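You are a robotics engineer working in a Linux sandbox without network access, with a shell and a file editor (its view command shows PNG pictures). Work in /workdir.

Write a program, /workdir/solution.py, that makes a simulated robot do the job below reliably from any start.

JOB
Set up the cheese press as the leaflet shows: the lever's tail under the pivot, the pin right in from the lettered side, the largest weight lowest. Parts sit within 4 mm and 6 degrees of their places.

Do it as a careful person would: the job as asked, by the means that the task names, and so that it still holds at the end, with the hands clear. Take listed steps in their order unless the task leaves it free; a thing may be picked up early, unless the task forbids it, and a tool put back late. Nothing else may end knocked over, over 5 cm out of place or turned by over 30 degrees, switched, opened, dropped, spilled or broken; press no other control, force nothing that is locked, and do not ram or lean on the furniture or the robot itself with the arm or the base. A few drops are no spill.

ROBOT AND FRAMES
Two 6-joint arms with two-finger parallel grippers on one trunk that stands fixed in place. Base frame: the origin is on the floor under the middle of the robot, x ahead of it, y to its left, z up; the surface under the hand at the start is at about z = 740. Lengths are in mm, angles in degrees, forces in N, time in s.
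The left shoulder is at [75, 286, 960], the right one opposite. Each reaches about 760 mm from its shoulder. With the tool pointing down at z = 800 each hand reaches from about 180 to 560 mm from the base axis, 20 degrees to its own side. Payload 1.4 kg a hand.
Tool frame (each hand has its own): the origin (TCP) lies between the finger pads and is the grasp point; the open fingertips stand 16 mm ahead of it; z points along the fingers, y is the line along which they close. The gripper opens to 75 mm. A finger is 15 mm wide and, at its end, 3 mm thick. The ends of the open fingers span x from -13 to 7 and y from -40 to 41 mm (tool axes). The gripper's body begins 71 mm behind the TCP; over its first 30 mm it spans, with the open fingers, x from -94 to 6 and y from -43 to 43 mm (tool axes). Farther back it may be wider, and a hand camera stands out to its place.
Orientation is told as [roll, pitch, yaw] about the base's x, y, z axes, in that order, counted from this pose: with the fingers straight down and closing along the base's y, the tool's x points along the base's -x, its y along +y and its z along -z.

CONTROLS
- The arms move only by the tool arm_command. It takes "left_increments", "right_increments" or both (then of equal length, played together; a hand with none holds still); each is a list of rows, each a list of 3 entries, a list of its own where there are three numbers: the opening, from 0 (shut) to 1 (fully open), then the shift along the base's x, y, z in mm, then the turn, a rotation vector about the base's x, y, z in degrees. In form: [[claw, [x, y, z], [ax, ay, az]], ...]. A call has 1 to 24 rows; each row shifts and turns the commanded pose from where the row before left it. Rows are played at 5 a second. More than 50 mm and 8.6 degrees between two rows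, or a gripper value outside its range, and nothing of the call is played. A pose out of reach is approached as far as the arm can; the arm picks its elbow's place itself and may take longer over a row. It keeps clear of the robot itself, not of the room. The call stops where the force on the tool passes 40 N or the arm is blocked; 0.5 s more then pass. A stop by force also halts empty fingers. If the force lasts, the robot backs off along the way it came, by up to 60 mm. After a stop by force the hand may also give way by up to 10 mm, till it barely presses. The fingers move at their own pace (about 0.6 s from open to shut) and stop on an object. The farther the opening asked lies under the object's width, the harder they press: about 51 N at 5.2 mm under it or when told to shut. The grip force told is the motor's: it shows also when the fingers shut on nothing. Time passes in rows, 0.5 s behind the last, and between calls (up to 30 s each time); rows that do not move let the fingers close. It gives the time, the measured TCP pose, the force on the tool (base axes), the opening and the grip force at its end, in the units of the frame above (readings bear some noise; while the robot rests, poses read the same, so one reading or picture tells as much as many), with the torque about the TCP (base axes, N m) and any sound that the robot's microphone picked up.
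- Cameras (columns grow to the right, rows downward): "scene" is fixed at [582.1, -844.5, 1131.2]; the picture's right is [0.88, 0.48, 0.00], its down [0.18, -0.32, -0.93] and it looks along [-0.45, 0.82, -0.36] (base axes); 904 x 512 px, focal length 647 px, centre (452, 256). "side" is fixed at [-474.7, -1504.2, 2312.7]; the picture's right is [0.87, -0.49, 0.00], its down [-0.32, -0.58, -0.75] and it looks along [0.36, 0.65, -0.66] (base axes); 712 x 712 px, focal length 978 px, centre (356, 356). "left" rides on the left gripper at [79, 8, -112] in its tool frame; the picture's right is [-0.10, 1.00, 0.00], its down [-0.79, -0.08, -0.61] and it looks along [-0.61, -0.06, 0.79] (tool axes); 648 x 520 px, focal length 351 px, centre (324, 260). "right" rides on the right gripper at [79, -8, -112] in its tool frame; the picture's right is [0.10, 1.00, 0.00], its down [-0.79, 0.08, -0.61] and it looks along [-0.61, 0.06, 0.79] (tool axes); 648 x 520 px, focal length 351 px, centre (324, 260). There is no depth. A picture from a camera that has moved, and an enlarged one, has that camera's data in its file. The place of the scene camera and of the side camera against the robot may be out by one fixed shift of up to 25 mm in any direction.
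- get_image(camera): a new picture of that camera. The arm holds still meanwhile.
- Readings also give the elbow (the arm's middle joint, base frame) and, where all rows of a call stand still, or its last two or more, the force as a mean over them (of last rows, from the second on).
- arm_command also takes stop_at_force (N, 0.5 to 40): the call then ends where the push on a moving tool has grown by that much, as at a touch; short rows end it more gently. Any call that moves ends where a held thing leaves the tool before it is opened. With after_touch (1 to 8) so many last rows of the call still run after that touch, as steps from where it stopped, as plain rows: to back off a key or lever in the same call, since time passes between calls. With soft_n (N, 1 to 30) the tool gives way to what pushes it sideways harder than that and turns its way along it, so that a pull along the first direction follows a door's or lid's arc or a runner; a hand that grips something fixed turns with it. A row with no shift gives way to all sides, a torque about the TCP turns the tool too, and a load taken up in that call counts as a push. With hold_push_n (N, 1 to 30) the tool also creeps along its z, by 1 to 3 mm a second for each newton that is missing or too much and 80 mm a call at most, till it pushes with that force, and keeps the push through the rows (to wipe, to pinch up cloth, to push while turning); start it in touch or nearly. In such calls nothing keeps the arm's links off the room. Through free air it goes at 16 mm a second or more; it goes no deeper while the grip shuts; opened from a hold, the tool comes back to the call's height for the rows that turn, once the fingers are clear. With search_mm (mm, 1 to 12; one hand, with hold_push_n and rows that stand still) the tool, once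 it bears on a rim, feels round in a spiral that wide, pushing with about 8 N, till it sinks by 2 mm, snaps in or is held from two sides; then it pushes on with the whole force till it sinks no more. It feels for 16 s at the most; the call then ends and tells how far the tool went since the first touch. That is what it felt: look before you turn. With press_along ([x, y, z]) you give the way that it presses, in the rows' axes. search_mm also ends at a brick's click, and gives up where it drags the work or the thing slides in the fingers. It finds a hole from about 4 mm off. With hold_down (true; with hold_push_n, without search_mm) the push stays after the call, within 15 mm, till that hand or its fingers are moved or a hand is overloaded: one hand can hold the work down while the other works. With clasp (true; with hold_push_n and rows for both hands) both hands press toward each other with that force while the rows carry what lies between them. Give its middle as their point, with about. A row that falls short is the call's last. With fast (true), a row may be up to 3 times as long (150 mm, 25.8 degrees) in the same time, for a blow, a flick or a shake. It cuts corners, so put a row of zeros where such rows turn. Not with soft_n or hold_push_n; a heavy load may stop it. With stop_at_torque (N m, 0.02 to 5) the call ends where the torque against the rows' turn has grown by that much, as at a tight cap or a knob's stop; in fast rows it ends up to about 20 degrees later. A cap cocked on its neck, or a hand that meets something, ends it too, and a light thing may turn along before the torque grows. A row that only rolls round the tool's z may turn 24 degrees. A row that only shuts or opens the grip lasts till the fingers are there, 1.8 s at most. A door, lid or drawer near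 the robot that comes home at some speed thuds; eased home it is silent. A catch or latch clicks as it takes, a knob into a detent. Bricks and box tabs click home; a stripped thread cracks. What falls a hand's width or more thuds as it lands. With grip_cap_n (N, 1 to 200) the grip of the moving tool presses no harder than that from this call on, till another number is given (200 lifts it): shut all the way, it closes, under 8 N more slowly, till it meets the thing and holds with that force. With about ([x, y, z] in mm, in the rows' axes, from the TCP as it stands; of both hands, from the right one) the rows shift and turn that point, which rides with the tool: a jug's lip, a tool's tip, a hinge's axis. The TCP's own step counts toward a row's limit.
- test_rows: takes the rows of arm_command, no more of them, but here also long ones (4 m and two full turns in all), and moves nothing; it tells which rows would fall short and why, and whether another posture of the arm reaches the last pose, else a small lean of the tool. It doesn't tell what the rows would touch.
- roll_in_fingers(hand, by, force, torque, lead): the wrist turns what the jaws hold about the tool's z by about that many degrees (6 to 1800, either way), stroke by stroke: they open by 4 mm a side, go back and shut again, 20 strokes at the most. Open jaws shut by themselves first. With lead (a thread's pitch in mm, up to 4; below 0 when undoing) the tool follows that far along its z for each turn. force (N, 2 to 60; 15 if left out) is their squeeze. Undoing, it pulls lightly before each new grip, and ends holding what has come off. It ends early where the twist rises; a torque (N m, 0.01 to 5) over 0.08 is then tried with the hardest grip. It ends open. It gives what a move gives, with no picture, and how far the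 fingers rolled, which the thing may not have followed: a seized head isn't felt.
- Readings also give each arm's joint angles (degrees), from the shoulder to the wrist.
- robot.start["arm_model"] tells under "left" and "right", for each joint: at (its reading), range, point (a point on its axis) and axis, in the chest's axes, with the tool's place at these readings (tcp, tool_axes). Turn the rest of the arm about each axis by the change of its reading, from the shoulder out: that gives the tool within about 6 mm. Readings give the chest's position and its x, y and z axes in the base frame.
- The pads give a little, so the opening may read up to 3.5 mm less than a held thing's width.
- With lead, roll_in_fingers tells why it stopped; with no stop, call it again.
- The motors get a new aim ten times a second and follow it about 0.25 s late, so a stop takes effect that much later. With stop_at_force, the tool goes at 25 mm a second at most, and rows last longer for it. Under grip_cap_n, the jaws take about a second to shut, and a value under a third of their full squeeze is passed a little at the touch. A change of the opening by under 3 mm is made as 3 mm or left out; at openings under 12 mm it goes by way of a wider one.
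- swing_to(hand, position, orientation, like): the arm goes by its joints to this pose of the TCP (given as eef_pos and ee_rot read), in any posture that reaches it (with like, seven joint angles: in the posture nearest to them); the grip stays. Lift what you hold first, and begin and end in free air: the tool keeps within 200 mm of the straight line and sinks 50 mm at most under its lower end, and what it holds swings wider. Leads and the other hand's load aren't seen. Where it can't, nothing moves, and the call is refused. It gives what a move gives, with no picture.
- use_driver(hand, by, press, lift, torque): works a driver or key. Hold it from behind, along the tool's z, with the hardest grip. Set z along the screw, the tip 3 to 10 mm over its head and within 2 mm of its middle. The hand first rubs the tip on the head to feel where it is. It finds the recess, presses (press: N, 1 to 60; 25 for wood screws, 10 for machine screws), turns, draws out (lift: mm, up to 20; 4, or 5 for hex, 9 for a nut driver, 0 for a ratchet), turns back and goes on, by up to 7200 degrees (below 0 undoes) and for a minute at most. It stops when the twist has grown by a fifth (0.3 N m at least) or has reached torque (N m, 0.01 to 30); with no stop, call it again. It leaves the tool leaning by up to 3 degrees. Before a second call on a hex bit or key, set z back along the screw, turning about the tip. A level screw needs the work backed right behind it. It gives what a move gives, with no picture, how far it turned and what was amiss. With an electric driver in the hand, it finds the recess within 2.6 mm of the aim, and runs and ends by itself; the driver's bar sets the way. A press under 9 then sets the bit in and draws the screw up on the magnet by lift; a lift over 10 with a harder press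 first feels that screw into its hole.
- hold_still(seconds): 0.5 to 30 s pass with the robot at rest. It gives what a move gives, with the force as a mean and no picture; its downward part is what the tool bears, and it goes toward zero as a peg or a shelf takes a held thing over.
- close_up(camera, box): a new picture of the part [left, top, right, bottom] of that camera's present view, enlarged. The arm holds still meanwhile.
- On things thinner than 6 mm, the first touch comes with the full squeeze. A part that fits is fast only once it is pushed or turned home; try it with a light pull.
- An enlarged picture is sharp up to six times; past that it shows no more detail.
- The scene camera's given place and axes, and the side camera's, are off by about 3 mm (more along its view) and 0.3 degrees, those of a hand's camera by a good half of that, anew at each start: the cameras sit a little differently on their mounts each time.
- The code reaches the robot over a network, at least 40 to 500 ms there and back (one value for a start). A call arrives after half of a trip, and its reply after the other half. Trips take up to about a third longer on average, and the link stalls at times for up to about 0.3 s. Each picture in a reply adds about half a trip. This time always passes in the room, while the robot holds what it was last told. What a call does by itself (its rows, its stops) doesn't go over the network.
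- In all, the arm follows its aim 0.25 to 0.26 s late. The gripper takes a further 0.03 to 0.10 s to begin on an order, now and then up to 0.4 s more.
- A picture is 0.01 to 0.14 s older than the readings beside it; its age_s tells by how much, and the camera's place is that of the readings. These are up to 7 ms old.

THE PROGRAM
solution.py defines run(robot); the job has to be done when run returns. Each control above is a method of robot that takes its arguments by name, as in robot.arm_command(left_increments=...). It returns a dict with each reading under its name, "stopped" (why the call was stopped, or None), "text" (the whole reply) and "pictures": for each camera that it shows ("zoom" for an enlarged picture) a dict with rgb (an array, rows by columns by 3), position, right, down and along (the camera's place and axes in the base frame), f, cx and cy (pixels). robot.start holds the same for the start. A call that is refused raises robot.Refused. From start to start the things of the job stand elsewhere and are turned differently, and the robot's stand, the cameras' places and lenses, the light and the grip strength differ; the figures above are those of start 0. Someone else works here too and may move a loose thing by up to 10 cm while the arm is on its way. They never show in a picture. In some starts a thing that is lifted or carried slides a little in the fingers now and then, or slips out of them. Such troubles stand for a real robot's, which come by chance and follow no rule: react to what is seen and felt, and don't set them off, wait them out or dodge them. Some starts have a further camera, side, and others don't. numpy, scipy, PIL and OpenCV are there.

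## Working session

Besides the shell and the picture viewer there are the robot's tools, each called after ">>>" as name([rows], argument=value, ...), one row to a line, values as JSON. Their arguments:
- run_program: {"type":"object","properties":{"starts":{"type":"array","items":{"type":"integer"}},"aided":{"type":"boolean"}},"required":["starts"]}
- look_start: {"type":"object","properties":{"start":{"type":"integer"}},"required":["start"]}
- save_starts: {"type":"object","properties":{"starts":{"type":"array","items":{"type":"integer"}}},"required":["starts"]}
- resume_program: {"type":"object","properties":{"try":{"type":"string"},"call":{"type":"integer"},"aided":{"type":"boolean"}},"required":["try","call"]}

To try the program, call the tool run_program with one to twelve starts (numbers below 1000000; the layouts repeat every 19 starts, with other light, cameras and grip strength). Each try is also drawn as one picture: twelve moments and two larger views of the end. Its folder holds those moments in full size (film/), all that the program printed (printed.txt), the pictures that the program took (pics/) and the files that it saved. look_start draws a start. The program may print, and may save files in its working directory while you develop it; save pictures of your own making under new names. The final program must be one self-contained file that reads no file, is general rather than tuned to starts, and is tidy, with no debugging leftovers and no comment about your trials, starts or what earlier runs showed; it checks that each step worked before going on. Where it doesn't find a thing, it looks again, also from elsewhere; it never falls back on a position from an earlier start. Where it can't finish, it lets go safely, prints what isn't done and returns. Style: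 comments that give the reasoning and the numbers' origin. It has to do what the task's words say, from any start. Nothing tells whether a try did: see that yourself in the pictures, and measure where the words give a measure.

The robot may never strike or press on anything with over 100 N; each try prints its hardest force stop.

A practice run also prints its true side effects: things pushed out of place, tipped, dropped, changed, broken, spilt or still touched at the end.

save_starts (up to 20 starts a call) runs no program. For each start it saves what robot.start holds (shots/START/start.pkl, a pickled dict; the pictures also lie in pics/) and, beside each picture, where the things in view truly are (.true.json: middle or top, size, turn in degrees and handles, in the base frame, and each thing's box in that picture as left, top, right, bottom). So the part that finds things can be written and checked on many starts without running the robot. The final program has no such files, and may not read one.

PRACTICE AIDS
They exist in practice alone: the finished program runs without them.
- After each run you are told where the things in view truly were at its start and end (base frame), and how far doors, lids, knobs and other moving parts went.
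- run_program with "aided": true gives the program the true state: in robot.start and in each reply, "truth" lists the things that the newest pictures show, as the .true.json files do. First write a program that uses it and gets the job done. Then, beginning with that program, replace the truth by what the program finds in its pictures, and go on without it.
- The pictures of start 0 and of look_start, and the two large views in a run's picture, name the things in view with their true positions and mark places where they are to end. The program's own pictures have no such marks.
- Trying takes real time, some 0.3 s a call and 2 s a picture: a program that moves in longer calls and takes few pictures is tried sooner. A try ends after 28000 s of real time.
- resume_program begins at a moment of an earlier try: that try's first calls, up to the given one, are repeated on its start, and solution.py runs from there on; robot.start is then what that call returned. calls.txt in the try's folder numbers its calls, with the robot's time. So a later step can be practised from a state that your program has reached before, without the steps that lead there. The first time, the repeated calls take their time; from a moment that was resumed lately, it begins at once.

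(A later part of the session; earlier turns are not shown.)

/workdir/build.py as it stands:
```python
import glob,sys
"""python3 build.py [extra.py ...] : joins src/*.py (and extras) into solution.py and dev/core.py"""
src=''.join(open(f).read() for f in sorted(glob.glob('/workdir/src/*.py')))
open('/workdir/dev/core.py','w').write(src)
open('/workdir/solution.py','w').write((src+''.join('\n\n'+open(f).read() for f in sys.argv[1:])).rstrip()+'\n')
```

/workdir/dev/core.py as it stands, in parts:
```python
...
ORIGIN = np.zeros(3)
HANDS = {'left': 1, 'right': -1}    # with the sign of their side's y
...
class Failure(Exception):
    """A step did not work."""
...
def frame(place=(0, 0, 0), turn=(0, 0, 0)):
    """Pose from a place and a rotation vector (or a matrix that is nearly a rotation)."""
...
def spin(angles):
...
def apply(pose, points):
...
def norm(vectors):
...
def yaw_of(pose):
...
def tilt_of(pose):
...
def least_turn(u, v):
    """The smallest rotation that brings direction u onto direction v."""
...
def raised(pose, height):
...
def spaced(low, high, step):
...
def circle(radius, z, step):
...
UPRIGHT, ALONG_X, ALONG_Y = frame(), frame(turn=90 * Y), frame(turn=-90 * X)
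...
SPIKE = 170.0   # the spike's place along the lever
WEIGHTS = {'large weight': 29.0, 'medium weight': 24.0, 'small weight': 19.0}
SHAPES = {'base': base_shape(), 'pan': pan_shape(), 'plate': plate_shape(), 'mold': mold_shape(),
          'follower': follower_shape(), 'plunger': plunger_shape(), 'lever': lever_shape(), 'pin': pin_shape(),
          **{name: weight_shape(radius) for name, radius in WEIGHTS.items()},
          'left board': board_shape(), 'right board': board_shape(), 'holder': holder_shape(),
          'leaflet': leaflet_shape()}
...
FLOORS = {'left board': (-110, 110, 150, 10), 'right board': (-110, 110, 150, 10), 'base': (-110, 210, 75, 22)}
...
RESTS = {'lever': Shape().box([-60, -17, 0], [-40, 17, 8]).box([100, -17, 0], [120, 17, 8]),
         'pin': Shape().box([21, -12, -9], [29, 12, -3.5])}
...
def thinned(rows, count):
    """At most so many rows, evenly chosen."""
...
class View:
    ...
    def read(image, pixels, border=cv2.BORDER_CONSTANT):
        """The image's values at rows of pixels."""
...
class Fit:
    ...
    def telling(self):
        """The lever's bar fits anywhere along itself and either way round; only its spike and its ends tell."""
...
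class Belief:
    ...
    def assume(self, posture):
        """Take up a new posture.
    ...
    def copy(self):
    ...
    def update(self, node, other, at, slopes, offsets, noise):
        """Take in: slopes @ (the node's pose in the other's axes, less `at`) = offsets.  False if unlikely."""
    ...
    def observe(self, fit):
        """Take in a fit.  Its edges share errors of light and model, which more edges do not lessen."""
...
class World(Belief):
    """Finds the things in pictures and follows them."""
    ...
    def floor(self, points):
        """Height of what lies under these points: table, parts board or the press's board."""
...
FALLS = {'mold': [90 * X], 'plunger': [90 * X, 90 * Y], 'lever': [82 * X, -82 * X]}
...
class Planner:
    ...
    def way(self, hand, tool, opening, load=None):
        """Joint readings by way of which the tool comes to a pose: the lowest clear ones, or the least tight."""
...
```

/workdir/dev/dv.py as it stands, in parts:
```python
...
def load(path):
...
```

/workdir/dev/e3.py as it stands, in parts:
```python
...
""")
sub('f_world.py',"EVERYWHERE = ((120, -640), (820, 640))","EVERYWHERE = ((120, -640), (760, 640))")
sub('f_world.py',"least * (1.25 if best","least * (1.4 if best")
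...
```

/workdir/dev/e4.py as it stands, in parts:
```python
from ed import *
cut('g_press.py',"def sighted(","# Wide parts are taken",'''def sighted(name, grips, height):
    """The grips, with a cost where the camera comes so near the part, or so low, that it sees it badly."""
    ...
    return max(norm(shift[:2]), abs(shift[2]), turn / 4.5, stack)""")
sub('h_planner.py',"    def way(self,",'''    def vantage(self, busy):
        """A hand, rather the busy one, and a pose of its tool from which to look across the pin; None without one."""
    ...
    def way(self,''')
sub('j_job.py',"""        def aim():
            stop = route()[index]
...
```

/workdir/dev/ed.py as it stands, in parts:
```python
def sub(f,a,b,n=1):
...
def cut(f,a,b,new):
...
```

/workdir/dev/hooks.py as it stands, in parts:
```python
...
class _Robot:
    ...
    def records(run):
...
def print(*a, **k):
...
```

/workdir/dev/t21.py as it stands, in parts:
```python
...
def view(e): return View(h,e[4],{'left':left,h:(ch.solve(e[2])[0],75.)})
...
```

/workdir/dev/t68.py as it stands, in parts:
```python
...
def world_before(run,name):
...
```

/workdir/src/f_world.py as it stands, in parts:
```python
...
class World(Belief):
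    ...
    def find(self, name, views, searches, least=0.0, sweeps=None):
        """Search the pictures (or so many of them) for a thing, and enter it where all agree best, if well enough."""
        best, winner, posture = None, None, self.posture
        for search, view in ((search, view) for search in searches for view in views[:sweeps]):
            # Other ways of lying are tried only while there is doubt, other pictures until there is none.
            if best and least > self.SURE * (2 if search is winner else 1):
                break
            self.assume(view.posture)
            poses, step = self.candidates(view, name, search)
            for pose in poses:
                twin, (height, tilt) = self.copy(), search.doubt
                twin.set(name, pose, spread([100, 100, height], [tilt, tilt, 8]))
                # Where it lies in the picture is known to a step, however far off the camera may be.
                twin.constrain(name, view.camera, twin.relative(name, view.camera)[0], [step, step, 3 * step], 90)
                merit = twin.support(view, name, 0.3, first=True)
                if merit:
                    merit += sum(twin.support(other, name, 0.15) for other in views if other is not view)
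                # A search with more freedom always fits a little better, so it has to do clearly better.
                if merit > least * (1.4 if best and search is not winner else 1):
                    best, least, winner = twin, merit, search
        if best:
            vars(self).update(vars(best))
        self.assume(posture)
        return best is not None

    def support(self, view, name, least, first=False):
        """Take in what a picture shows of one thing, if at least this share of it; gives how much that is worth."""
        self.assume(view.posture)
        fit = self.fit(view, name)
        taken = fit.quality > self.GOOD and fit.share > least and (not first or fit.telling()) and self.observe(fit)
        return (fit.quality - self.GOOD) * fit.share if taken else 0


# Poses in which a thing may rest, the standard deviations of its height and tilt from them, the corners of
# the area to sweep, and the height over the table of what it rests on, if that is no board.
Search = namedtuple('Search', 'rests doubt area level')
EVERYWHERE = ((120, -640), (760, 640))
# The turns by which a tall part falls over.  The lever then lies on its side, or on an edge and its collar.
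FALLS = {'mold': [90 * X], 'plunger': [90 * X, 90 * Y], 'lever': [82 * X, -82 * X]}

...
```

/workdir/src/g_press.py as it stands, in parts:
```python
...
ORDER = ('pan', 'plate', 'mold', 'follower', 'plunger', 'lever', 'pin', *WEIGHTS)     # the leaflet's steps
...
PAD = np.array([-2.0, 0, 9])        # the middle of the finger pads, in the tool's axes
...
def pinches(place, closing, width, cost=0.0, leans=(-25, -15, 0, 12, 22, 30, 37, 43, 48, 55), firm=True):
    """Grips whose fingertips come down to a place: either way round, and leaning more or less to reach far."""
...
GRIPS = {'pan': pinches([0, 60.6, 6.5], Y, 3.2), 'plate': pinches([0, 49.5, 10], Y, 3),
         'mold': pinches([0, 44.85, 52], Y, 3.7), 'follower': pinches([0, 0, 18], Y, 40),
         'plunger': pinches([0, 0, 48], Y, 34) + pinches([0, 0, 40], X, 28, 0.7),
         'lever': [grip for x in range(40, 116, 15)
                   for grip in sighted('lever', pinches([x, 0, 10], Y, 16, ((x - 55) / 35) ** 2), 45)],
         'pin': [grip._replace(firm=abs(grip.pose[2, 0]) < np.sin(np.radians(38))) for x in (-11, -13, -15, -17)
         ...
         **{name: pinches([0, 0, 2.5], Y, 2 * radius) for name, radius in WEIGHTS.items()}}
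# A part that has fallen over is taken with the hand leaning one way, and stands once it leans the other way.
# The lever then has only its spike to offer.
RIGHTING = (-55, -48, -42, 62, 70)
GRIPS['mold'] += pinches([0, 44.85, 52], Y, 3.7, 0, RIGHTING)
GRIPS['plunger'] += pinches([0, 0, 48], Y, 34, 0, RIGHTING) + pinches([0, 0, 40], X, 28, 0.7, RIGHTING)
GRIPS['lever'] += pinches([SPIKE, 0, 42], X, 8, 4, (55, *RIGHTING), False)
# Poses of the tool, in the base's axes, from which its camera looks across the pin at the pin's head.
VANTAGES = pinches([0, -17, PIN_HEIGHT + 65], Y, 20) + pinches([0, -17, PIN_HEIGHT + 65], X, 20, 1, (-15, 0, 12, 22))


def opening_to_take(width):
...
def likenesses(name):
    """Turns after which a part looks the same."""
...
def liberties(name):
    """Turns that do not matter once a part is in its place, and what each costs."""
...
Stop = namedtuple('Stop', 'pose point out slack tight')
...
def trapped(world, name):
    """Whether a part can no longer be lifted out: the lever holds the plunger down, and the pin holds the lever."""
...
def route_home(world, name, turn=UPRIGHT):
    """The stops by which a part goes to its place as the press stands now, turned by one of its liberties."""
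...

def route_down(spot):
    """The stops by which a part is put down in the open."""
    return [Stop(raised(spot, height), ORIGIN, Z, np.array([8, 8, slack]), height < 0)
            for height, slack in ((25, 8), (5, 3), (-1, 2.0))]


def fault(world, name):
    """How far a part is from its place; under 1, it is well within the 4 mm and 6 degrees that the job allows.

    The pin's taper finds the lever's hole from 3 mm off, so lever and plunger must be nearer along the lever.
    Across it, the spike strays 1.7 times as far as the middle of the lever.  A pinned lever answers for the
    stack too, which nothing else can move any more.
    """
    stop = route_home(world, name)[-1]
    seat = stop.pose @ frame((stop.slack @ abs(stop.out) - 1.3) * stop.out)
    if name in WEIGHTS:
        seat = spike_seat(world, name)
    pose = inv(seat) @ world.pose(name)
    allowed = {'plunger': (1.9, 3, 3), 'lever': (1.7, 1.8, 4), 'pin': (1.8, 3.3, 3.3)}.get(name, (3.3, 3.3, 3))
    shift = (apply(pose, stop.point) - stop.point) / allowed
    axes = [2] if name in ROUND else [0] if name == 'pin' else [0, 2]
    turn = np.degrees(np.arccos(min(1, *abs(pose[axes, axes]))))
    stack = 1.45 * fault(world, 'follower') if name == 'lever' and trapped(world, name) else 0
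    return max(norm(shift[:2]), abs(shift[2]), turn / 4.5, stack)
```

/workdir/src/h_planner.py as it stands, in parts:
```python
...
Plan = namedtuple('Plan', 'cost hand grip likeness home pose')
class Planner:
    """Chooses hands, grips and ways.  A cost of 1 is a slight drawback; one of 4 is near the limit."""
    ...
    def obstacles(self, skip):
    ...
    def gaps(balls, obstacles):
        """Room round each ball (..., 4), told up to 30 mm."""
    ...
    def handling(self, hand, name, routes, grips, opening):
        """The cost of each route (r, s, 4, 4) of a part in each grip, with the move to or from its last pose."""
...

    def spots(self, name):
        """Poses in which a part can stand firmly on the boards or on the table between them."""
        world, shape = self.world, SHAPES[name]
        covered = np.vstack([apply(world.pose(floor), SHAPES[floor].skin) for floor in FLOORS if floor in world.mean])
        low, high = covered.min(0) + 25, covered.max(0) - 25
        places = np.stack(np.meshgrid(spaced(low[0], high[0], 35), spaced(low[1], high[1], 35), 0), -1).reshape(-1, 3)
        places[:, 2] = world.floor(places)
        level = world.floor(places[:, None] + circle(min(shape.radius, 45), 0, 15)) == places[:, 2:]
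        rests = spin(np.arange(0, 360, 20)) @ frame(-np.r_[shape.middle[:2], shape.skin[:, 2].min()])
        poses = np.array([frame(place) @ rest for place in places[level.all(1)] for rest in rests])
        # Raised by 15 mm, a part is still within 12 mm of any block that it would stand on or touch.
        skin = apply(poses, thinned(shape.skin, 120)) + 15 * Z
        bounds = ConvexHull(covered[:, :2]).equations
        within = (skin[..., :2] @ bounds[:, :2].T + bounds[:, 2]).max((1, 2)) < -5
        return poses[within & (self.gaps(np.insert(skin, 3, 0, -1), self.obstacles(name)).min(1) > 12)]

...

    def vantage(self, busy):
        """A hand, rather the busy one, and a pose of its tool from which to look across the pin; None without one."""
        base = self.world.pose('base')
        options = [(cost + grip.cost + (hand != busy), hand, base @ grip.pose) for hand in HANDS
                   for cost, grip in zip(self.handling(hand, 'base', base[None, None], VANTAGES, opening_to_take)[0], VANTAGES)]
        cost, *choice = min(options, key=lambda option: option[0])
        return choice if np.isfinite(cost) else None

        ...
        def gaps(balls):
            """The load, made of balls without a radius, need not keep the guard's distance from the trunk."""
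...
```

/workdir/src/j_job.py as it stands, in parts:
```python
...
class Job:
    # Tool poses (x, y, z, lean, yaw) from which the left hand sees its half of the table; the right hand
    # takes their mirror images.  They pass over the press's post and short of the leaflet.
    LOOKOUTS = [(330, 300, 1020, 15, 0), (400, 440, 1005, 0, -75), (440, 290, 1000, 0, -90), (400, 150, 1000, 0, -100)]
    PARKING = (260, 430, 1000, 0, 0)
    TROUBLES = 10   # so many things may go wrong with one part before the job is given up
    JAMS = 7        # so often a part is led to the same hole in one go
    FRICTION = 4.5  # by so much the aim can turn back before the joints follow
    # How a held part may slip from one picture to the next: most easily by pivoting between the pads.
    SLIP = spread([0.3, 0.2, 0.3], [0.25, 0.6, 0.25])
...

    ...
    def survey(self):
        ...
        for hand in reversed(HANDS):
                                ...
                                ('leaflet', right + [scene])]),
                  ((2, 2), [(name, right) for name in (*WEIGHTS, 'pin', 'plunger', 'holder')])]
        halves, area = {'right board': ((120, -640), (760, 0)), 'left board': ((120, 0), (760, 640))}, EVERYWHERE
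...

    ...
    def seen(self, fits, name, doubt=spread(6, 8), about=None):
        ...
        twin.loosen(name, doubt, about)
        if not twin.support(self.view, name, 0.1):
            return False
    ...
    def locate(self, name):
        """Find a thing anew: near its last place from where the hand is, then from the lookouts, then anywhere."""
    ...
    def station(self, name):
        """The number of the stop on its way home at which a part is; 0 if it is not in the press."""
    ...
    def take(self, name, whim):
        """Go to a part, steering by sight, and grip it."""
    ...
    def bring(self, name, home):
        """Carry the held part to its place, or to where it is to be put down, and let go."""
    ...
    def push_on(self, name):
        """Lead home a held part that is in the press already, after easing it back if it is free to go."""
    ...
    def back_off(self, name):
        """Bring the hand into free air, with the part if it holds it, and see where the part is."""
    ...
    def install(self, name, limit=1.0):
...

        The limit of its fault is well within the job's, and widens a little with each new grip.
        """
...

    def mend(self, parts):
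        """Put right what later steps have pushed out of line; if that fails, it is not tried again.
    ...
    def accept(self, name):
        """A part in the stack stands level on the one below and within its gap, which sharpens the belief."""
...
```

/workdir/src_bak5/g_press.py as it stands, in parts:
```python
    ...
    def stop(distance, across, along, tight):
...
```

View /workdir/runs/026_start211/film.png

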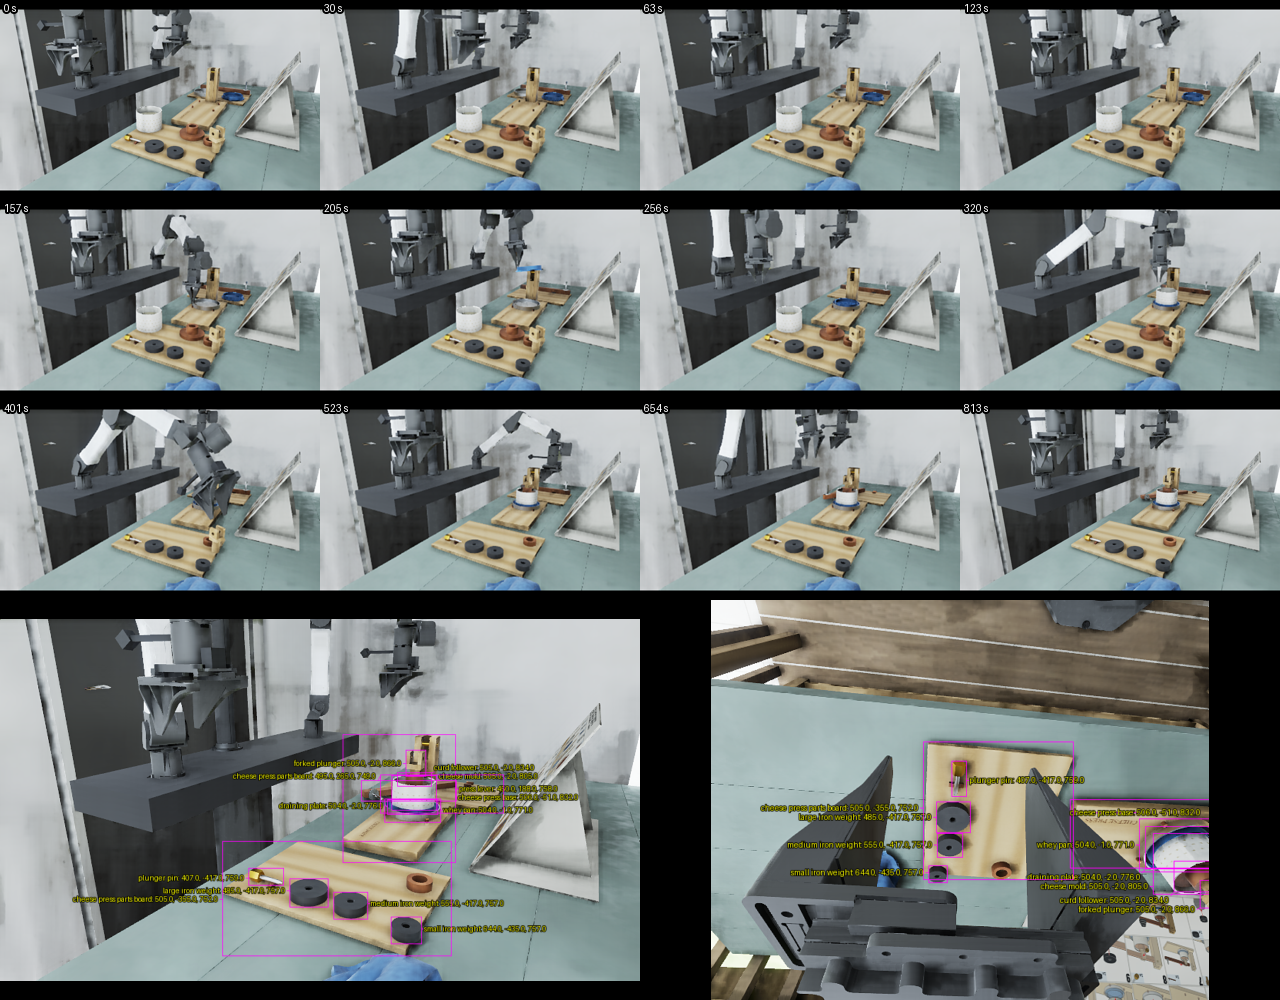

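```bash
cd /workdir/dev; cat > t81.py <<'EOF'
from dv import *
import glob
runs=open('surveys.txt').read().split()
DATA={r:pickle.load(open(f'/tmp/cand_{r}.pkl','rb')) for r in runs}
def score(F,even,neg,scene,lenw):
    m=0
    for k,(v,q,sh,l,taken,c) in enumerate(F):
        if v==8 and not scene and small: continue
        w=sh*(min(1,l/lenw) if lenw else 1)
        if taken: m+=(q-even)*w
        elif q and q<even: m+=neg*(q-even)*w
    return m
for even,neg,scene,lenw in [(.5,0,0,0),(.5,0,1,0),(.5,.3,1,0),(.5,.5,1,0),(.45,.5,1,0),(.4,.5,1,0),(.4,1,1,0),(.45,1,1,0),(.45,.5,1,250)]:
    out=[]
    for name in ['mold','follower','pan','plate','lever','base','right board','left board','leaflet',*WEIGHTS,'pin','plunger','holder']:
        small=name in (*WEIGHTS,'pin','plunger','holder'); R=[]
        for r,(D,T,P) in DATA.items():
            mid=lambda p: apply(p,SHAPES[name].middle)
            t=[0];f=[0]
            for si,pose,F in D[name]:
                same=abs(pose[2,2]-P[name][2,2])<.2 and norm((mid(pose)-mid(P[name]))[:2])<(25 if small else 60) and (name not in('lever','base') or pose[:3,0]@P[name][:3,0]>0)
                (t if same else f).append(score(F,even,neg,scene,lenw)/(1 if same or not si else 1.4))
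            R.append((max(t),max(f)))
        R=np.array(R); out.append('%s %.2f/%.2f/%+.2f'%(name[:3],R[:,0].min(),R[:,1].max(),(R[:,0]-R[:,1]).min()))
    print(even,neg,scene,lenw,' '.join(out))
EOF
python3 t81.py
```

```text
0.5 0 0 0 mol 0.40/0.23/+0.29 fol 0.38/0.01/+0.38 pan 0.37/0.03/+0.37 pla 0.49/0.00/+0.49 lev 0.25/0.00/+0.25 bas 0.68/0.31/+0.44 rig 0.47/0.19/+0.35 lef 0.36/0.15/+0.28 lea 0.46/0.59/+0.24 lar 0.33/0.13/+0.31 med 0.49/0.08/+0.46 sma 0.14/0.25/+0.05 pin 0.23/0.31/+0.23 plu 0.13/0.12/+0.01 hol 0.12/0.14/+0.11
0.5 0 1 0 mol 0.40/0.23/+0.29 fol 0.38/0.01/+0.38 pan 0.37/0.03/+0.37 pla 0.49/0.00/+0.49 lev 0.25/0.00/+0.25 bas 0.68/0.31/+0.44 rig 0.47/0.19/+0.35 lef 0.36/0.15/+0.28 lea 0.46/0.59/+0.24 lar 0.59/0.16/+0.56 med 0.72/0.08/+0.71 sma 0.25/0.25/+0.16 pin 0.39/0.31/+0.39 plu 0.23/0.12/+0.14 hol 0.24/0.14/+0.16
0.5 0.3 1 0 mol 0.40/0.16/+0.38 fol 0.38/0.00/+0.38 pan 0.37/0.00/+0.37 pla 0.46/0.00/+0.46 lev 0.25/0.00/+0.25 bas 0.68/0.26/+0.61 rig 0.47/0.19/+0.35 lef 0.36/0.13/+0.30 lea 0.46/0.53/+0.29 lar 0.59/0.15/+0.59 med 0.72/0.06/+0.72 sma 0.25/0.19/+0.25 pin 0.39/0.23/+0.39 plu 0.22/0.06/+0.22 hol 0.24/0.10/+0.17
0.5 0.5 1 0 mol 0.40/0.11/+0.40 fol 0.38/0.00/+0.38 pan 0.37/0.00/+0.37 pla 0.43/0.00/+0.43 lev 0.25/0.00/+0.25 bas 0.68/0.23/+0.68 rig 0.47/0.19/+0.35 lef 0.36/0.13/+0.31 lea 0.46/0.49/+0.31 lar 0.59/0.15/+0.59 med 0.72/0.05/+0.72 sma 0.25/0.17/+0.25 pin 0.39/0.18/+0.39 plu 0.22/0.01/+0.22 hol 0.24/0.10/+0.17
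0.45 0.5 1 0 mol 0.51/0.29/+0.37 fol 0.49/0.00/+0.49 pan 0.46/0.00/+0.46 pla 0.56/0.00/+0.56 lev 0.30/0.00/+0.30 bas 0.89/0.44/+0.78 rig 0.55/0.26/+0.35 lef 0.41/0.20/+0.29 lea 0.53/0.61/+0.34 lar 0.69/0.35/+0.65 med 0.85/0.16/+0.77 sma 0.39/0.29/+0.39 pin 0.48/0.28/+0.48 plu 0.43/0.05/+0.43 hol 0.37/0.16/+0.25
0.4 0.5 1 0 mol 0.62/0.46/+0.31 fol 0.59/0.00/+0.59 pan 0.54/0.00/+0.54 pla 0.69/0.00/+0.69 lev 0.36/0.00/+0.36 bas 1.10/0.63/+0.87 rig 0.63/0.33/+0.35 lef 0.46/0.28/+0.26 lea 0.61/0.74/+0.36 lar 0.79/0.55/+0.71 med 0.98/0.32/+0.78 sma 0.52/0.42/+0.47 pin 0.56/0.37/+0.56 plu 0.60/0.08/+0.58 hol 0.49/0.25/+0.32
0.4 1 1 0 mol 0.62/0.43/+0.37 fol 0.59/0.00/+0.59 pan 0.54/0.00/+0.54 pla 0.64/0.00/+0.64 lev 0.36/0.00/+0.36 bas 1.10/0.63/+0.90 rig 0.63/0.33/+0.35 lef 0.46/0.28/+0.27 lea 0.61/0.70/+0.37 lar 0.79/0.55/+0.71 med 0.98/0.32/+0.78 sma 0.52/0.41/+0.48 pin 0.56/0.34/+0.56 plu 0.60/0.05/+0.60 hol 0.49/0.25/+0.33
0.45 1 1 0 mol 0.51/0.22/+0.48 fol 0.49/0.00/+0.49 pan 0.46/0.00/+0.46 pla 0.51/0.00/+0.51 lev 0.30/0.00/+0.30 bas 0.89/0.40/+0.81 rig 0.55/0.26/+0.35 lef 0.41/0.19/+0.30 lea 0.53/0.55/+0.35 lar 0.69/0.35/+0.66 med 0.85/0.14/+0.79 sma 0.39/0.27/+0.39 pin 0.48/0.20/+0.48 plu 0.43/0.02/+0.43 hol 0.37/0.16/+0.25
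0.45 0.5 1 250 mol 0.51/0.29/+0.37 fol 0.49/0.00/+0.49 pan 0.46/0.00/+0.46 pla 0.58/0.00/+0.58 lev 0.30/0.00/+0.30 bas 0.89/0.42/+0.80 rig 0.55/0.26/+0.35 lef 0.41/0.20/+0.29 lea 0.49/0.62/+0.30 lar 0.65/0.24/+0.62 med 0.56/0.10/+0.49 sma 0.19/0.15/+0.19 pin 0.37/0.11/+0.37 plu 0.39/0.05/+0.39 hol 0.13/0.08/+0.09
```

```bash
cd /workdir/dev; cat ed.py; cat drops.py; cat > /tmp/e1.py <<'EOF'
from ed import *
sub('f_world.py','''                if merit:
                    merit +=''','''                if merit > 0:
                    merit +=''')
cut('f_world.py','    def support(self','# Poses in which a thing may rest','''    def support(self, view, name, least, first=False):
        """Take in what a picture shows of one thing, if at least this share of it; gives how much that is worth.

        A bad fit counts against the thing, but only by half, since something unknown may be in the way.
        """
        self.assume(view.posture)
        fit = self.fit(view, name)
        worth = (fit.quality - self.GOOD) * fit.share
        if worth <= 0:
            return worth / 2 if fit.quality else 0
        return worth if fit.share > least and (not first or fit.telling()) and self.observe(fit) else 0


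''')
sub('j_job.py','if not twin.support(self.view, name, 0.1):','if twin.support(self.view, name, 0.1) <= 0:')
sub('j_job.py',"[(name, right) for name in (*WEIGHTS, 'pin', 'plunger', 'holder')]","[(name, right + [scene]) for name in (*WEIGHTS, 'pin', 'plunger', 'holder')]")
EOF
PYTHONPATH=. python3 /tmp/e1.py; grep -n "support(" ../src/*.py; cat ../src/a_geometry.py | sed -n 1,135p
```

```text
def sub(f,a,b,n=1):
    f='/workdir/src/'+f if not f.startswith('/') else f
    s=open(f).read(); assert s.count(a)>=1,(f,a); assert n==0 or s.count(a)==n,(f,a,s.count(a)); open(f,'w').write(s.replace(a,b))
def cut(f,a,b,new):
    f='/workdir/src/'+f if not f.startswith('/') else f
    s=open(f).read(); i=s.index(a); j=s.index(b,i+1) if b else len(s); open(f,'w').write(s[:i]+new+s[j:])

# ---- dev only: let parts fall during their first lift, to practise the recovery
_DROPS = ['plunger', 'lever', 'pin']; _RND = np.random.default_rng()
def _arm_drop(s, name):
    if s.held and s.close and name in _DROPS and not s.station(name) and not trapped(s.world, name): _DROPS.remove(name); _S['drop'] = name
_wrap(Job, 'back_off', _arm_drop, None)
_send = Arm.send
def _send_drop(s, steps, **o):
    name = _S.pop('drop', None)
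    if not name: return _send(s, steps, **o)
    steps = np.array(steps); h = _RND.uniform(22, 44); k = int(np.searchsorted(np.cumsum(steps[:, 2]), h)) + 1
    rows = [[0, st[:3].tolist(), st[3:].tolist()] for st in steps[:k]]
    side = _RND.normal(size=3) * [3, 3, 0]
    rows += [[min(1, (s.gripped + 7) / 75), side.tolist(), [0, 0, 0]]] * 2 + [[min(1, (s.gripped + 7) / 75), [0, 0, 0], [0, 0, 0]]] * 2 + [[0, [0, 0, 0], [0, 0, 0]]] * 3
    rep = s.robot.arm_command(**{s.hand + '_increments': rows[:24]}); s.world.assume(s.world.posture_of(rep))
    _log('DROPPED', name, 'at %.0f' % h, 'gap', s.gap(), rep['stopped'])
    raise Failure('dev drop')
Arm.send = _send_drop
_LIMIT, _SECONDS = 300, 6000
../src/f_world.py:112:                merit = twin.support(view, name, 0.3, first=True)
../src/f_world.py:114:                    merit += sum(twin.support(other, name, 0.15) for other in views if other is not view)
../src/f_world.py:123:    def support(self, view, name, least, first=False):
../src/j_job.py:75:                world.support(self.view, hand, 0)   # the fingers tell how the camera sits
../src/j_job.py:125:        if twin.support(self.view, name, 0.1) <= 0:
"""Set up the lever cheese press in the order of its leaflet.

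Every thing has a solid model.  One Kalman filter holds the poses of the things and the errors of
both arms, and corrects them from the edges in each picture.  Grips and ways are searched with the
arm's kinematics and the same models.  Lengths are in mm, angles in degrees; a pose is a 4 x 4 matrix.
"""
import copy
from collections import namedtuple
from contextlib import suppress
from functools import cached_property, lru_cache, partial

import cv2
import numpy as np
from scipy.linalg import block_diag
from scipy.spatial import ConvexHull
from scipy.spatial.transform import Rotation

X, Y, Z = np.eye(3)
ORIGIN = np.zeros(3)
HANDS = {'left': 1, 'right': -1}    # with the sign of their side's y
TABLE = 740.0                       # height of the table top, from the task
DOWN = np.diag([-1.0, 1.0, -1.0])   # tool axes at roll = pitch = yaw = 0, from the task


class Failure(Exception):
    """A step did not work."""


# ---------------------------------------------------------------------------------------- geometry

def rot(vector):
    return Rotation.from_rotvec(vector, degrees=True).as_matrix()


def rotvec(pose):
    return Rotation.from_matrix(pose[..., :3, :3]).as_rotvec(degrees=True)


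def frame(place=(0, 0, 0), turn=(0, 0, 0)):
    """Pose from a place and a rotation vector (or a matrix that is nearly a rotation)."""
    pose, turn = np.eye(4), np.asarray(turn, float)
    pose[:3, :3] = Rotation.from_matrix(turn).as_matrix() if turn.ndim == 2 else rot(turn)
    pose[:3, 3] = place
    return pose


def hinge(point, axis, angles):
    """Poses that turn about a line by each of the angles."""
    k = np.cross(np.eye(3), axis)
    a = np.radians(np.asarray(angles, float))[..., None, None]
    poses = np.zeros(a.shape[:-2] + (4, 4))
    poses[..., :3, :3] = np.eye(3) + np.sin(a) * k + (1 - np.cos(a)) * (k @ k)
    poses[..., :3, 3] = point - poses[..., :3, :3] @ point
    poses[..., 3, 3] = 1
    return poses


def spin(angles):
    return hinge(np.zeros(3), Z, angles)


def inv(pose):
    return np.linalg.inv(pose)


def apply(pose, points):
    points = np.asarray(points, float)
    offset = pose[..., :3, 3] if points.ndim == 1 else pose[..., None, :3, 3]
    return points @ np.swapaxes(pose[..., :3, :3], -1, -2) + offset


def norm(vectors):
    return np.linalg.norm(vectors, axis=-1)


def unit(vectors):
    vectors = np.asarray(vectors, float)
    return vectors / np.maximum(norm(vectors), 1e-12)[..., None]


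def wrap(angles):
    return (angles + 180) % 360 - 180


def angle_about(axis, u, v):
    """Turn about the axis that brings u towards v."""
    sine = np.cross(u, v) @ axis
    return np.degrees(np.arctan2(sine, (u * v).sum(-1) - (u @ axis) * (v @ axis)))


def yaw_of(pose):
    return np.degrees(np.arctan2(pose[1, 0], pose[0, 0]))


def tilt_of(pose):
    return np.degrees(np.arccos(np.clip(pose[2, 2], -1, 1)))


def least_turn(u, v):
    """The smallest rotation that brings direction u onto direction v."""
    axis = unit(np.cross(u, v))
    return rot(axis * angle_about(axis, np.asarray(u, float), np.asarray(v, float)))


def nudged(pose, change):
    """The pose shifted and turned about its own origin, both in its parent's axes."""
    return frame(pose[:3, 3] + change[:3], rot(change[3:]) @ pose[:3, :3])


def difference(a, b):
    """The change that nudges pose a into pose b."""
    return np.r_[b[:3, 3] - a[:3, 3], rotvec(b @ inv(a))]


def between(a, b, share):
    return nudged(a, share * difference(a, b))


def raised(pose, height):
    return frame(Z * height) @ pose


def twist_map(point, axes):
    """Maps a small shift and turn about a point, in these axes, to a twist about the origin."""
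    turn = np.radians(axes)
    return np.block([[axes, np.cross(point, turn.T).T], [np.zeros((3, 3)), turn]])


def spaced(low, high, step):
    return np.linspace(low, high, int(np.ceil(abs(high - low) / step)) + 1)


def circle(radius, z, step):
    a = spaced(0, 2 * np.pi, step / max(radius, step))[:-1]
    return np.c_[radius * np.cos(a), radius * np.sin(a), np.full(len(a), z)]
```

```bash
cd /workdir/dev; cat > /tmp/e2.py <<'EOF'
from ed import *
cut('h_planner.py','    def spots(self','    def vantage(self','''    def spots(self, name, foot):
        """Poses in which a part, turned onto this foot, can rest firmly on the boards or on the table between them."""
        world, shape = self.world, SHAPES[name]
        covered = np.vstack([apply(world.pose(floor), SHAPES[floor].skin) for floor in FLOORS if floor in world.mean])
        low, high = covered.min(0) + 25, covered.max(0) - 25
        places = np.stack(np.meshgrid(spaced(low[0], high[0], 35), spaced(low[1], high[1], 35), 0), -1).reshape(-1, 3)
        places[:, 2] = world.floor(places)
        level = world.floor(places[:, None] + circle(min(shape.radius, 45), 0, 15)) == places[:, 2:]
        rest = frame(-np.r_[apply(foot, shape.middle)[:2], apply(foot, shape.skin)[:, 2].min()]) @ foot
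        poses = np.concatenate([frame(place) @ spin(np.arange(0, 360, 20)) @ rest for place in places[level.all(1)]])
        # Raised by 15 mm, a part is still within 12 mm of any block that it would stand on or touch.
        skin = apply(poses, thinned(shape.skin, 120)) + 15 * Z
        bounds = ConvexHull(covered[:, :2]).equations
        within = (skin[..., :2] @ bounds[:, :2].T + bounds[:, 2]).max((1, 2)) < -5
        return poses[within & (self.gaps(np.insert(skin, 3, 0, -1), self.obstacles(name)).min(1) > 12)]

    def stages(self, name, home):
        """Where a part may be brought next: as routes, the costs of going on from them, and the poses for a plan.

        They are worked out backwards, and only as far as they are asked for: home, then places to stand from
        which one grip leads home, or two, and for a fallen part places to lie from which it can be stood up.
        """
        grips, up = GRIPS[name], self.world.pose(name)[2, :3]
        ends = dict.fromkeys(HANDS, np.inf)     # the cost of going on with the part in each grip
        if home:
            turns, onward = liberties(name)
            routes = thinned(np.array([stop.pose for stop in route_home(self.world, name)]), 4) @ turns[:, None]
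            fit = np.where([grip.firm for grip in grips], 0, np.inf)
            yield routes, onward, turns
        side = np.round(up / abs(up).max() * 0.500001)
        for foot in [UPRIGHT, UPRIGHT] + [frame(turn=least_turn(side, Z))] * (not side[2]):
            spots = self.spots(name, foot)[:, None]
            costs = np.full(len(spots), np.inf if home else 0)
            for hand in HANDS if home else ():
                leaving = self.handling(hand, name, routes, grips, opening_to_leave) + onward[:, None] + fit
                ends[hand] = np.minimum(ends[hand], leaving.min(0, initial=np.inf) + [grip.cost for grip in grips])
                able = np.flatnonzero(np.isfinite(ends[hand]))
                taking = self.handling(hand, name, spots, [grips[i] for i in able], opening_to_take) + ends[hand][able]
                costs = np.minimum(costs, taking.min(1, initial=np.inf))
            routes, onward, fit = spots[np.isfinite(costs)], costs[np.isfinite(costs)] + self.REGRIP, 0
            # Short ways are better.  A fallen part is held badly, and should not be swung about.
            moves = routes[:, 0] - self.world.pose(name)
            swing = norm(moves[:, :3, 0]) * SHAPES[name].radius * (not side[2])
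            yield routes, onward + norm(moves[:, :3, 3]) / 1000 + swing / 30, routes[:, 0]

    def choose(self, name, holder=None, home=True, whim=0):
        """The best way on for a part that lies about, or that a hand holds in a grip (hand, grip).

        With a whim, costs are changed by chance, so that what has failed is not simply repeated.
        """
        world, grips, like = self.world, GRIPS[name], likenesses(name)
        starts = {}     # for each hand: grips, their costs at the start, and the likenesses that give those
        if holder:
            starts[holder[0]] = [holder[1]], np.zeros(1), like[:1]
        for hand in () if holder else HANDS:
            costs = self.handling(hand, name, (world.pose(name) @ like)[:, None], grips, opening_to_take)
            costs += whim * self.random.random(costs.shape) + whim * self.random.random(len(grips))
            starts[hand] = grips, costs.min(0) + [grip.cost for grip in grips], like[costs.argmin(0)]
        best, least = None, min(costs.min() for _, costs, _ in starts.values())
        for regrips, (routes, onward, poses) in enumerate(self.stages(name, home), not home):
            for hand, (grips, costs, likes) in starts.items():
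                able = np.flatnonzero(np.isfinite(costs) & [grip.firm or regrips > 0 for grip in grips])
                totals = self.handling(hand, name, routes, [grips[i] for i in able], opening_to_leave)
                totals += costs[able] + onward[:, None]
                if totals.min(initial=np.inf) < (best.cost if best else np.inf):
                    route, grip = np.unravel_index(totals.argmin(), totals.shape)
                    best = Plan(totals.min(), hand, grips[able[grip]], likes[able[grip]], not regrips, poses[route])
            if best and best.cost < least + (regrips + 1) * self.REGRIP or np.isinf(least):
                break
        if not best:
            raise Failure(f'no hand can reach the {name} and bring it on')
        return best

''')
cut('g_press.py','# A part that has fallen over is taken','# Poses of the tool, in the base','''# A part that has fallen over is taken with the hand leaning one way, and stands once it leans the other way.
# The lever then has only its spike to offer.  Where the hand can't lean so, it first moves the part as it lies.
RIGHTING, LYING = (-55, -48, -42, 62, 70), (-120, -105, -90, -75, 80, 92, 105, 120)
GRIPS['mold'] += pinches([0, 44.85, 52], Y, 3.7, 0, RIGHTING)
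GRIPS['plunger'] += [grip for leans in (RIGHTING, LYING) for height, closing, width in ((48, Y, 34), (40, X, 28))
                     for grip in pinches([0, 0, height], closing, width, 0.7 * closing[0], leans, leans is RIGHTING)]
GRIPS['lever'] += pinches([SPIKE, 0, 42], X, 8, 4, (55, *RIGHTING), False)
GRIPS['lever'] += [grip._replace(pose=frame(12 * Z, side * 90 * X) @ grip.pose) for side in (1, -1) for x in (45, 75, 105)
                   for grip in pinches([x, 0, -4], Y, 24, ((x - 55) / 35) ** 2, (-15, 0, 22, 43), False)]
''')
cut('g_press.py','def route_down(spot)','def fault(','''def route_down(spot):
    """The stops by which a part is put down in the open."""
    up = spot[2, :3].round()
    return [Stop(raised(spot, height), ORIGIN, up, np.where(up, slack, 8), height < 0)
            for height, slack in ((25, 8), (5, 3), (-1, 2.0))]


''')
cut('j_job.py','''        The limit of its fault is well within''','    def mend(self','''        The limit of its fault is well within the job's, and widens a little each time that it is pushed on.
        """
        world, self.part, troubles, pushes, fits = self.world, name, 0, 0, 0
        for _ in range(3 * self.TROUBLES):
            try:
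                self.back_off(self.part)
                for thing in ('base', name):
                    if thing in self.lost:
                        self.locate(thing)
                if self.held:
                    fits += 1
                    self.bring(self.part, home=fits < 3)
                elif fault(world, name) < limit + 0.1 * pushes:
                    return self.accept(name)
                else:
                    if not self.station(name):
                        self.mend(ORDER[:ORDER.index(name)])
                    fits = 0
                    self.take(name, whim=max(0, pushes + troubles / 2 - 1.5))
                    if self.station(name) or trapped(world, name):
                        pushes += 1
                        self.push_on(name)
            except Failure as trouble:
                troubles, self.close, self.lead = troubles + 1, True, ORIGIN
                print(f'{name}: {trouble}')
            if max(troubles, pushes) > self.TROUBLES:
                break
        raise Failure(f'the {name} would not go to its place')

''')
sub('j_job.py','TROUBLES = 10 ','TROUBLES = 12 ')
EOF
PYTHONPATH=. python3 /tmp/e2.py; cd ..; python3 build.py dev/hooks.py; cd dev; cat > t82.py <<'EOF'
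"""t82.py name n RUN...: plans for random fallen poses, followed to the end"""
from t68 import *
name=sys.argv[1]; rnd=np.random.default_rng(int(time.time()))
def show(p): return '%s %.1f %s pad%s lean%.0f'%(p.hand[0],p.cost,'home' if p.home else 'down%s y%.0f t%.0f'%(p.pose[:2,3].round(),yaw_of(p.pose),tilt_of(p.pose)),apply(p.grip.pose,PAD).round(),np.degrees(np.arctan2(-p.grip.pose[2,0],-p.grip.pose[2,2])))
def follow(w,p,name):
    for k in range(5):
        t=time.process_time()
        try: pl=p.choose(name)
        except Failure as e: print('     FAIL %.0fs'%(time.process_time()-t)); return False
        print('    ',show(pl),'%.0fs'%(time.process_time()-t),flush=True)
        if pl.home: return True
        w.mean[name]=pl.pose
if __name__=='__main__':
  for run in sys.argv[3:]:
    for k in range(int(sys.argv[2])):
        w,p=world_before(run,name); old=w.pose(name); sh=SHAPES[name]
        for tries in range(200):
            tip=FALLS[name][rnd.integers(len(FALLS[name]))]; yaw=yaw_of(old)+rnd.normal()*20 if name=='lever' else rnd.uniform(0,360)
            pose=spin(yaw)@frame(turn=tip); mid=apply(old,sh.middle)+rnd.normal(size=3)*(20 if name=='lever' else 45)
            pose[:3,3]+=mid-apply(pose,sh.middle); sk=apply(pose,sh.skin); pose[2,3]+=(w.floor(sk)-sk[:,2]).max()
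            if p.gaps(np.insert(apply(pose,sh.skin)+9*Z*(name=='lever'),3,0,-1),p.obstacles(name)).min()>-1: break
        w.mean[name]=pose; print(run,pose[:3,3].round(),'up',pose[:3,2].round(1),'tip',tip)
        follow(w,p,name)
EOF
export OMP_NUM_THREADS=1; (timeout 560 python3 t82.py lever 1 026_start211 026_start209 026_start212 026_start215 > /tmp/a.log 2>&1 &) ; timeout 560 python3 t82.py plunger 3 026_start212 026_start209 026_start224 026_start219 2>&1; cat /tmp/a.log
```

```text
026_start212 [ 653. -285.  761.] up [ 0.9 -0.4  0. ] tip [90.  0.  0.]
     FAIL 0s
026_start212 [ 668. -195.  754.] up [-1.  -0.3  0. ] tip [ 0. 90.  0.]
     r 10.8 down[ 537. -304.] y100 t0 pad[-0.  0. 55.] lean-48 8s
     r 0.1 home pad[ 0.  0. 56.] lean12 0s
026_start212 [ 542. -276.  764.] up [ 0.1 -1.   0. ] tip [ 0. 90.  0.]
     r 13.7 down[544. -65.] y-100 t90 pad[ 0.  0. 53.] lean-75 72s
     r 2.8 home pad[-0.  0. 58.] lean48 0s
026_start209 [ 381. -323.  767.] up [-0.1  1.   0. ] tip [90.  0.  0.]
     r 10.4 down[ 361. -129.] y180 t0 pad[ 0.  0. 47.] lean-55 11s
     r 0.1 home pad[ 0.  0. 56.] lean12 1s
026_start209 [ 473. -336.  754.] up [0.5 0.9 0. ] tip [ 0. 90.  0.]
     r 17.9 down[ 257. -374.] y80 t90 pad[ 0.  0. 50.] lean-105 67s
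     r 2.8 home pad[ 0.  0. 58.] lean62 0s
026_start209 [ 342. -254.  764.] up [1. 0. 0.] tip [ 0. 90.  0.]
     r 13.9 down[342. -96.] y-60 t90 pad[ 0.  0. 56.] lean80 66s
     r 1.9 home pad[ 0.  0. 58.] lean55 0s
026_start224 [ 694. -370.  757.] up [0.3 0.9 0. ] tip [90.  0.  0.]
     FAIL 0s
026_start224 [ 692. -393.  767.] up [-1.   0.1  0. ] tip [90.  0.  0.]
     r 13.1 down[ 395. -112.] y-120 t0 pad[ 0.  0. 47.] lean-42 6s
     r 1.3 home pad[ 0. -0. 50.] lean30 1s
026_start224 [ 647. -384.  761.] up [1.  0.1 0. ] tip [ 0. 90.  0.]
     FAIL 0s
026_start219 [ 633. -284.  767.] up [-0.2  1.   0. ] tip [90.  0.  0.]
     FAIL 0s
026_start219 [ 537. -146.  767.] up [ 0.9 -0.3  0. ] tip [90.  0.  0.]
     r 22.4 down[326. -15.] y60 t90 pad[ 0.  0. 45.] lean105 94s
     r 3.1 home pad[ 0.  0. 50.] lean62 0s
026_start219 [ 461. -223.  764.] up [ 0.3 -0.9  0. ] tip [ 0. 90.  0.]
     r 16.1 down[ 472. -238.] y120 t90 pad[ 0.  0. 53.] lean-75 98s
     r 5.5 home pad[-0.  0. 58.] lean48 0s
026_start211 [462. 412. 761.] up [-0.4 -0.9  0.1] tip [82.  0.  0.]
     l 22.9 down[ 465. -113.] y-20 t90 pad[45.  6. 12.] lean43 14s
     r 21.3 down[ 465. -113.] y-20 t90 pad[45.  5. 12.] lean22 14s
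     r 21.3 down[ 465. -113.] y-20 t90 pad[45.  5. 12.] lean22 14s
     r 21.3 down[ 465. -113.] y-20 t90 pad[45.  5. 12.] lean22 14s
     r 21.3 down[ 465. -113.] y-20 t90 pad[45.  5. 12.] lean22 13s
026_start209 [235. 361. 761.] up [0.6 0.8 0.1] tip [-82.  -0.  -0.]
     l 29.3 down[282. 158.] y40 t90 pad[45. -3. 12.] lean-0 9s
     l 22.5 down[ 366. -368.] y140 t0 pad[170.   0.  49.] lean-42 9s
     r 0.1 home pad[55.  0. 17.] lean-0 1s
026_start212 [463. 403. 761.] up [-0.6 -0.8  0.1] tip [82.  0.  0.]
     l 19.9 down[425.  65.] y0 t0 pad[170.   0.  49.] lean-42 6s
     r 1.9 home pad[40.  0. 20.] lean30 1s
026_start215 [387. 498. 761.] up [ 0.  -1.   0.1] tip [82.  0.  0.]
     l 19.8 down[347. 248.] y80 t0 pad[170.   0.  52.] lean55 12s
     l 0.3 home pad[55.  0. 18.] lean12 1s
```

```bash
cd /workdir/dev; cat > /tmp/e3.py <<'EOF'
from ed import *
sub('h_planner.py','+ swing / 30,','+ swing / 80,')
EOF
PYTHONPATH=. python3 /tmp/e3.py; echo "026_start211 303 lever" > res.txt; cd ..; python3 build.py dev/hooks.py; sed -n 298,306p runs/026_start211/calls.txt | cut -c1-150; cd dev; OMP_NUM_THREADS=1 timeout 400 python3 - <<'EOF'
from t82 import *
R=records('026_start211'); S=[r for r in R if r[0]=='state']
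w=World(R[0][1]); vars(w).update(copy.deepcopy(S[-2][2])); p=Planner(w); p.fixtures+=[(s,S[0][2]['mean'][n]) for n,s in RESTS.items()]
print(w.pose('lever').round(2)); follow(w,p,'lever')
EOF
```

```text
298 760.6 s arm_command
299 762.8 s arm_command
300 763.4 s get_image
301 770.7 s arm_command
302 771.3 s get_image
303 772.8 s close_up
304 776.8 s arm_command
305 777.4 s get_image
306 778.8 s close_upTraceback (most recent call last):
  File "<stdin>", line 1, in <module>
  File "/workdir/dev/t82.py", line 3, in <module>
    name=sys.argv[1]; rnd=np.random.default_rng(int(time.time()))
         ~~~~~~~~^^^
IndexError: list index out of range
```

```bash
cd /workdir/dev; sed -i 's/^name=sys.argv\[1\]; rnd/name=(sys.argv+[""])[1]; rnd/' t82.py; OMP_NUM_THREADS=1 timeout 400 python3 - <<'EOF'
from t82 import *
R=records('026_start211'); S=[r for r in R if r[0]=='state']
w=World(R[0][1]); vars(w).update(copy.deepcopy(S[-2][2])); p=Planner(w); p.fixtures+=[(s,S[0][2]['mean'][n]) for n,s in RESTS.items()]
np.set_printoptions(precision=2); print(w.pose('lever').round(2)); follow(w,p,'lever')
EOF
grep "look#\|zoom#" ../runs/026_start211/log.txt | tail -22 | head -10 | cut -c1-150
```

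```text
[[ -0.63   0.     0.78 452.76]
 [ -0.78  -0.    -0.63 249.89]
 [  0.    -1.     0.   758.15]
 [  0.     0.     0.     1.  ]]
     l 22.7 down[548. 253.] y180 t90 pad[45. -3. 12.] lean-0 13s
     r 14.9 down[545. -78.] y-160 t0 pad[170.   0.  49.] lean-42 7s
     r 1.8 home pad[85.  0. 20.] lean37 1s
1871 687.0 c275 look#125 r leftB:0.78 lever:0.44! base:0.86 leafl:0.91
1905 702.6 c279 look#126 r base:0.89 pan:0.86 leafl:0.96 plate:0.71 lever:0.22! mold:0.76 leftB:0.63 follo:0.56 plung:0.68
1942 719.2 c283 look#127 r leftB:0.70 lever:0.77 base:0.86 leafl:0.91
1947 723.8 c285 look#128 r leftB:0.66 lever:0.81 base:0.81 leafl:0.94
1951 728.0 c287 look#129 r lever:0.78 leftB:0.65 base:0.72 leafl:0.94
1956 731.1 c289 look#130 r lever:0.78 leftB:0.66 base:0.72 leafl:0.92
1969 740.8 c293 look#131 r lever:0.81 leftB:0.72 base:0.87 leafl:0.90
1980 749.4 c296 look#132 r leftB:0.88 lever:0.11! leafl:0.91 base:0.79
2005 762.8 c300 look#133 r base:0.90 pan:0.86 leafl:0.95 plate:0.69 leftB:0.64 mold:0.74 plung:0.69 follo:0.58
2024 770.7 c302 look#134 r base:0.90 pan:0.86 leafl:0.96 plate:0.73 lever:0.68 mold:0.71 leftB:0.76 plung:0.70 follo:0.57
```

>>> resume_program(try="026_start211", call=303, aided=true)

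```text
start 211: the program ran to its end; ended at 1667 s after 395 calls; force stops 0; side effects: none; picture: runs/027_start211/film.png
truly, at the start (base frame, mm): cheese press base middle [506.0, -51.0, 832.0], turned -88.0 degrees; whey pan middle [419.0, 237.0, 759.0], turned -92.0 degrees; draining plate middle [574.0, 232.0, 760.0], turned -92.0 degrees; cheese mold middle [391.0, -301.0, 784.0], turned 35.0 degrees; curd follower middle [551.0, -282.0, 768.0], turned 108.0 degrees; forked plunger middle [650.0, -343.0, 788.0], turned -26.0 degrees; press lever middle [497.0, 350.0, 787.0], turned -2.0 degrees; plunger pin middle [407.0, -417.0, 759.0], turned -90.0 degrees; large iron weight middle [485.0, -417.0, 757.0], turned -90.0 degrees; medium iron weight middle [555.0, -417.0, 757.0], turned -90.0 degrees; small iron weight middle [644.0, -435.0, 757.0], turned 148.0 degrees; cheese press parts board middle [495.0, 265.0, 749.0], turned -92.0 degrees; cheese press parts board middle [505.0, -355.0, 752.0], turned -90.0 degrees
truly, at the end (base frame, mm): cheese press base middle [506.0, -51.0, 832.0], turned -88.0 degrees; whey pan middle [504.0, 0.0, 771.0], turned 149.0 degrees; draining plate middle [504.0, -1.0, 776.0], turned -57.0 degrees; cheese mold middle [505.0, 0.0, 805.0], turned 59.0 degrees; curd follower middle [505.0, 0.0, 833.0], turned 104.0 degrees; forked plunger middle [505.0, 0.0, 865.0], turned 92.0 degrees; press lever middle [505.0, -50.0, 913.0], turned -89.0 degrees; plunger pin middle [499.0, -2.0, 889.0], turned -89.0 degrees; large iron weight middle [509.0, -172.0, 907.0], turned -44.0 degrees; medium iron weight middle [509.0, -171.0, 921.0], turned -163.0 degrees; small iron weight middle [509.0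, -172.0, 935.0], turned 104.0 degrees; cheese press parts board middle [505.0, -355.0, 752.0], turned -90.0 degrees; cheese press parts board middle [495.0, 265.0, 749.0], turned -92.0 degrees
[]
```

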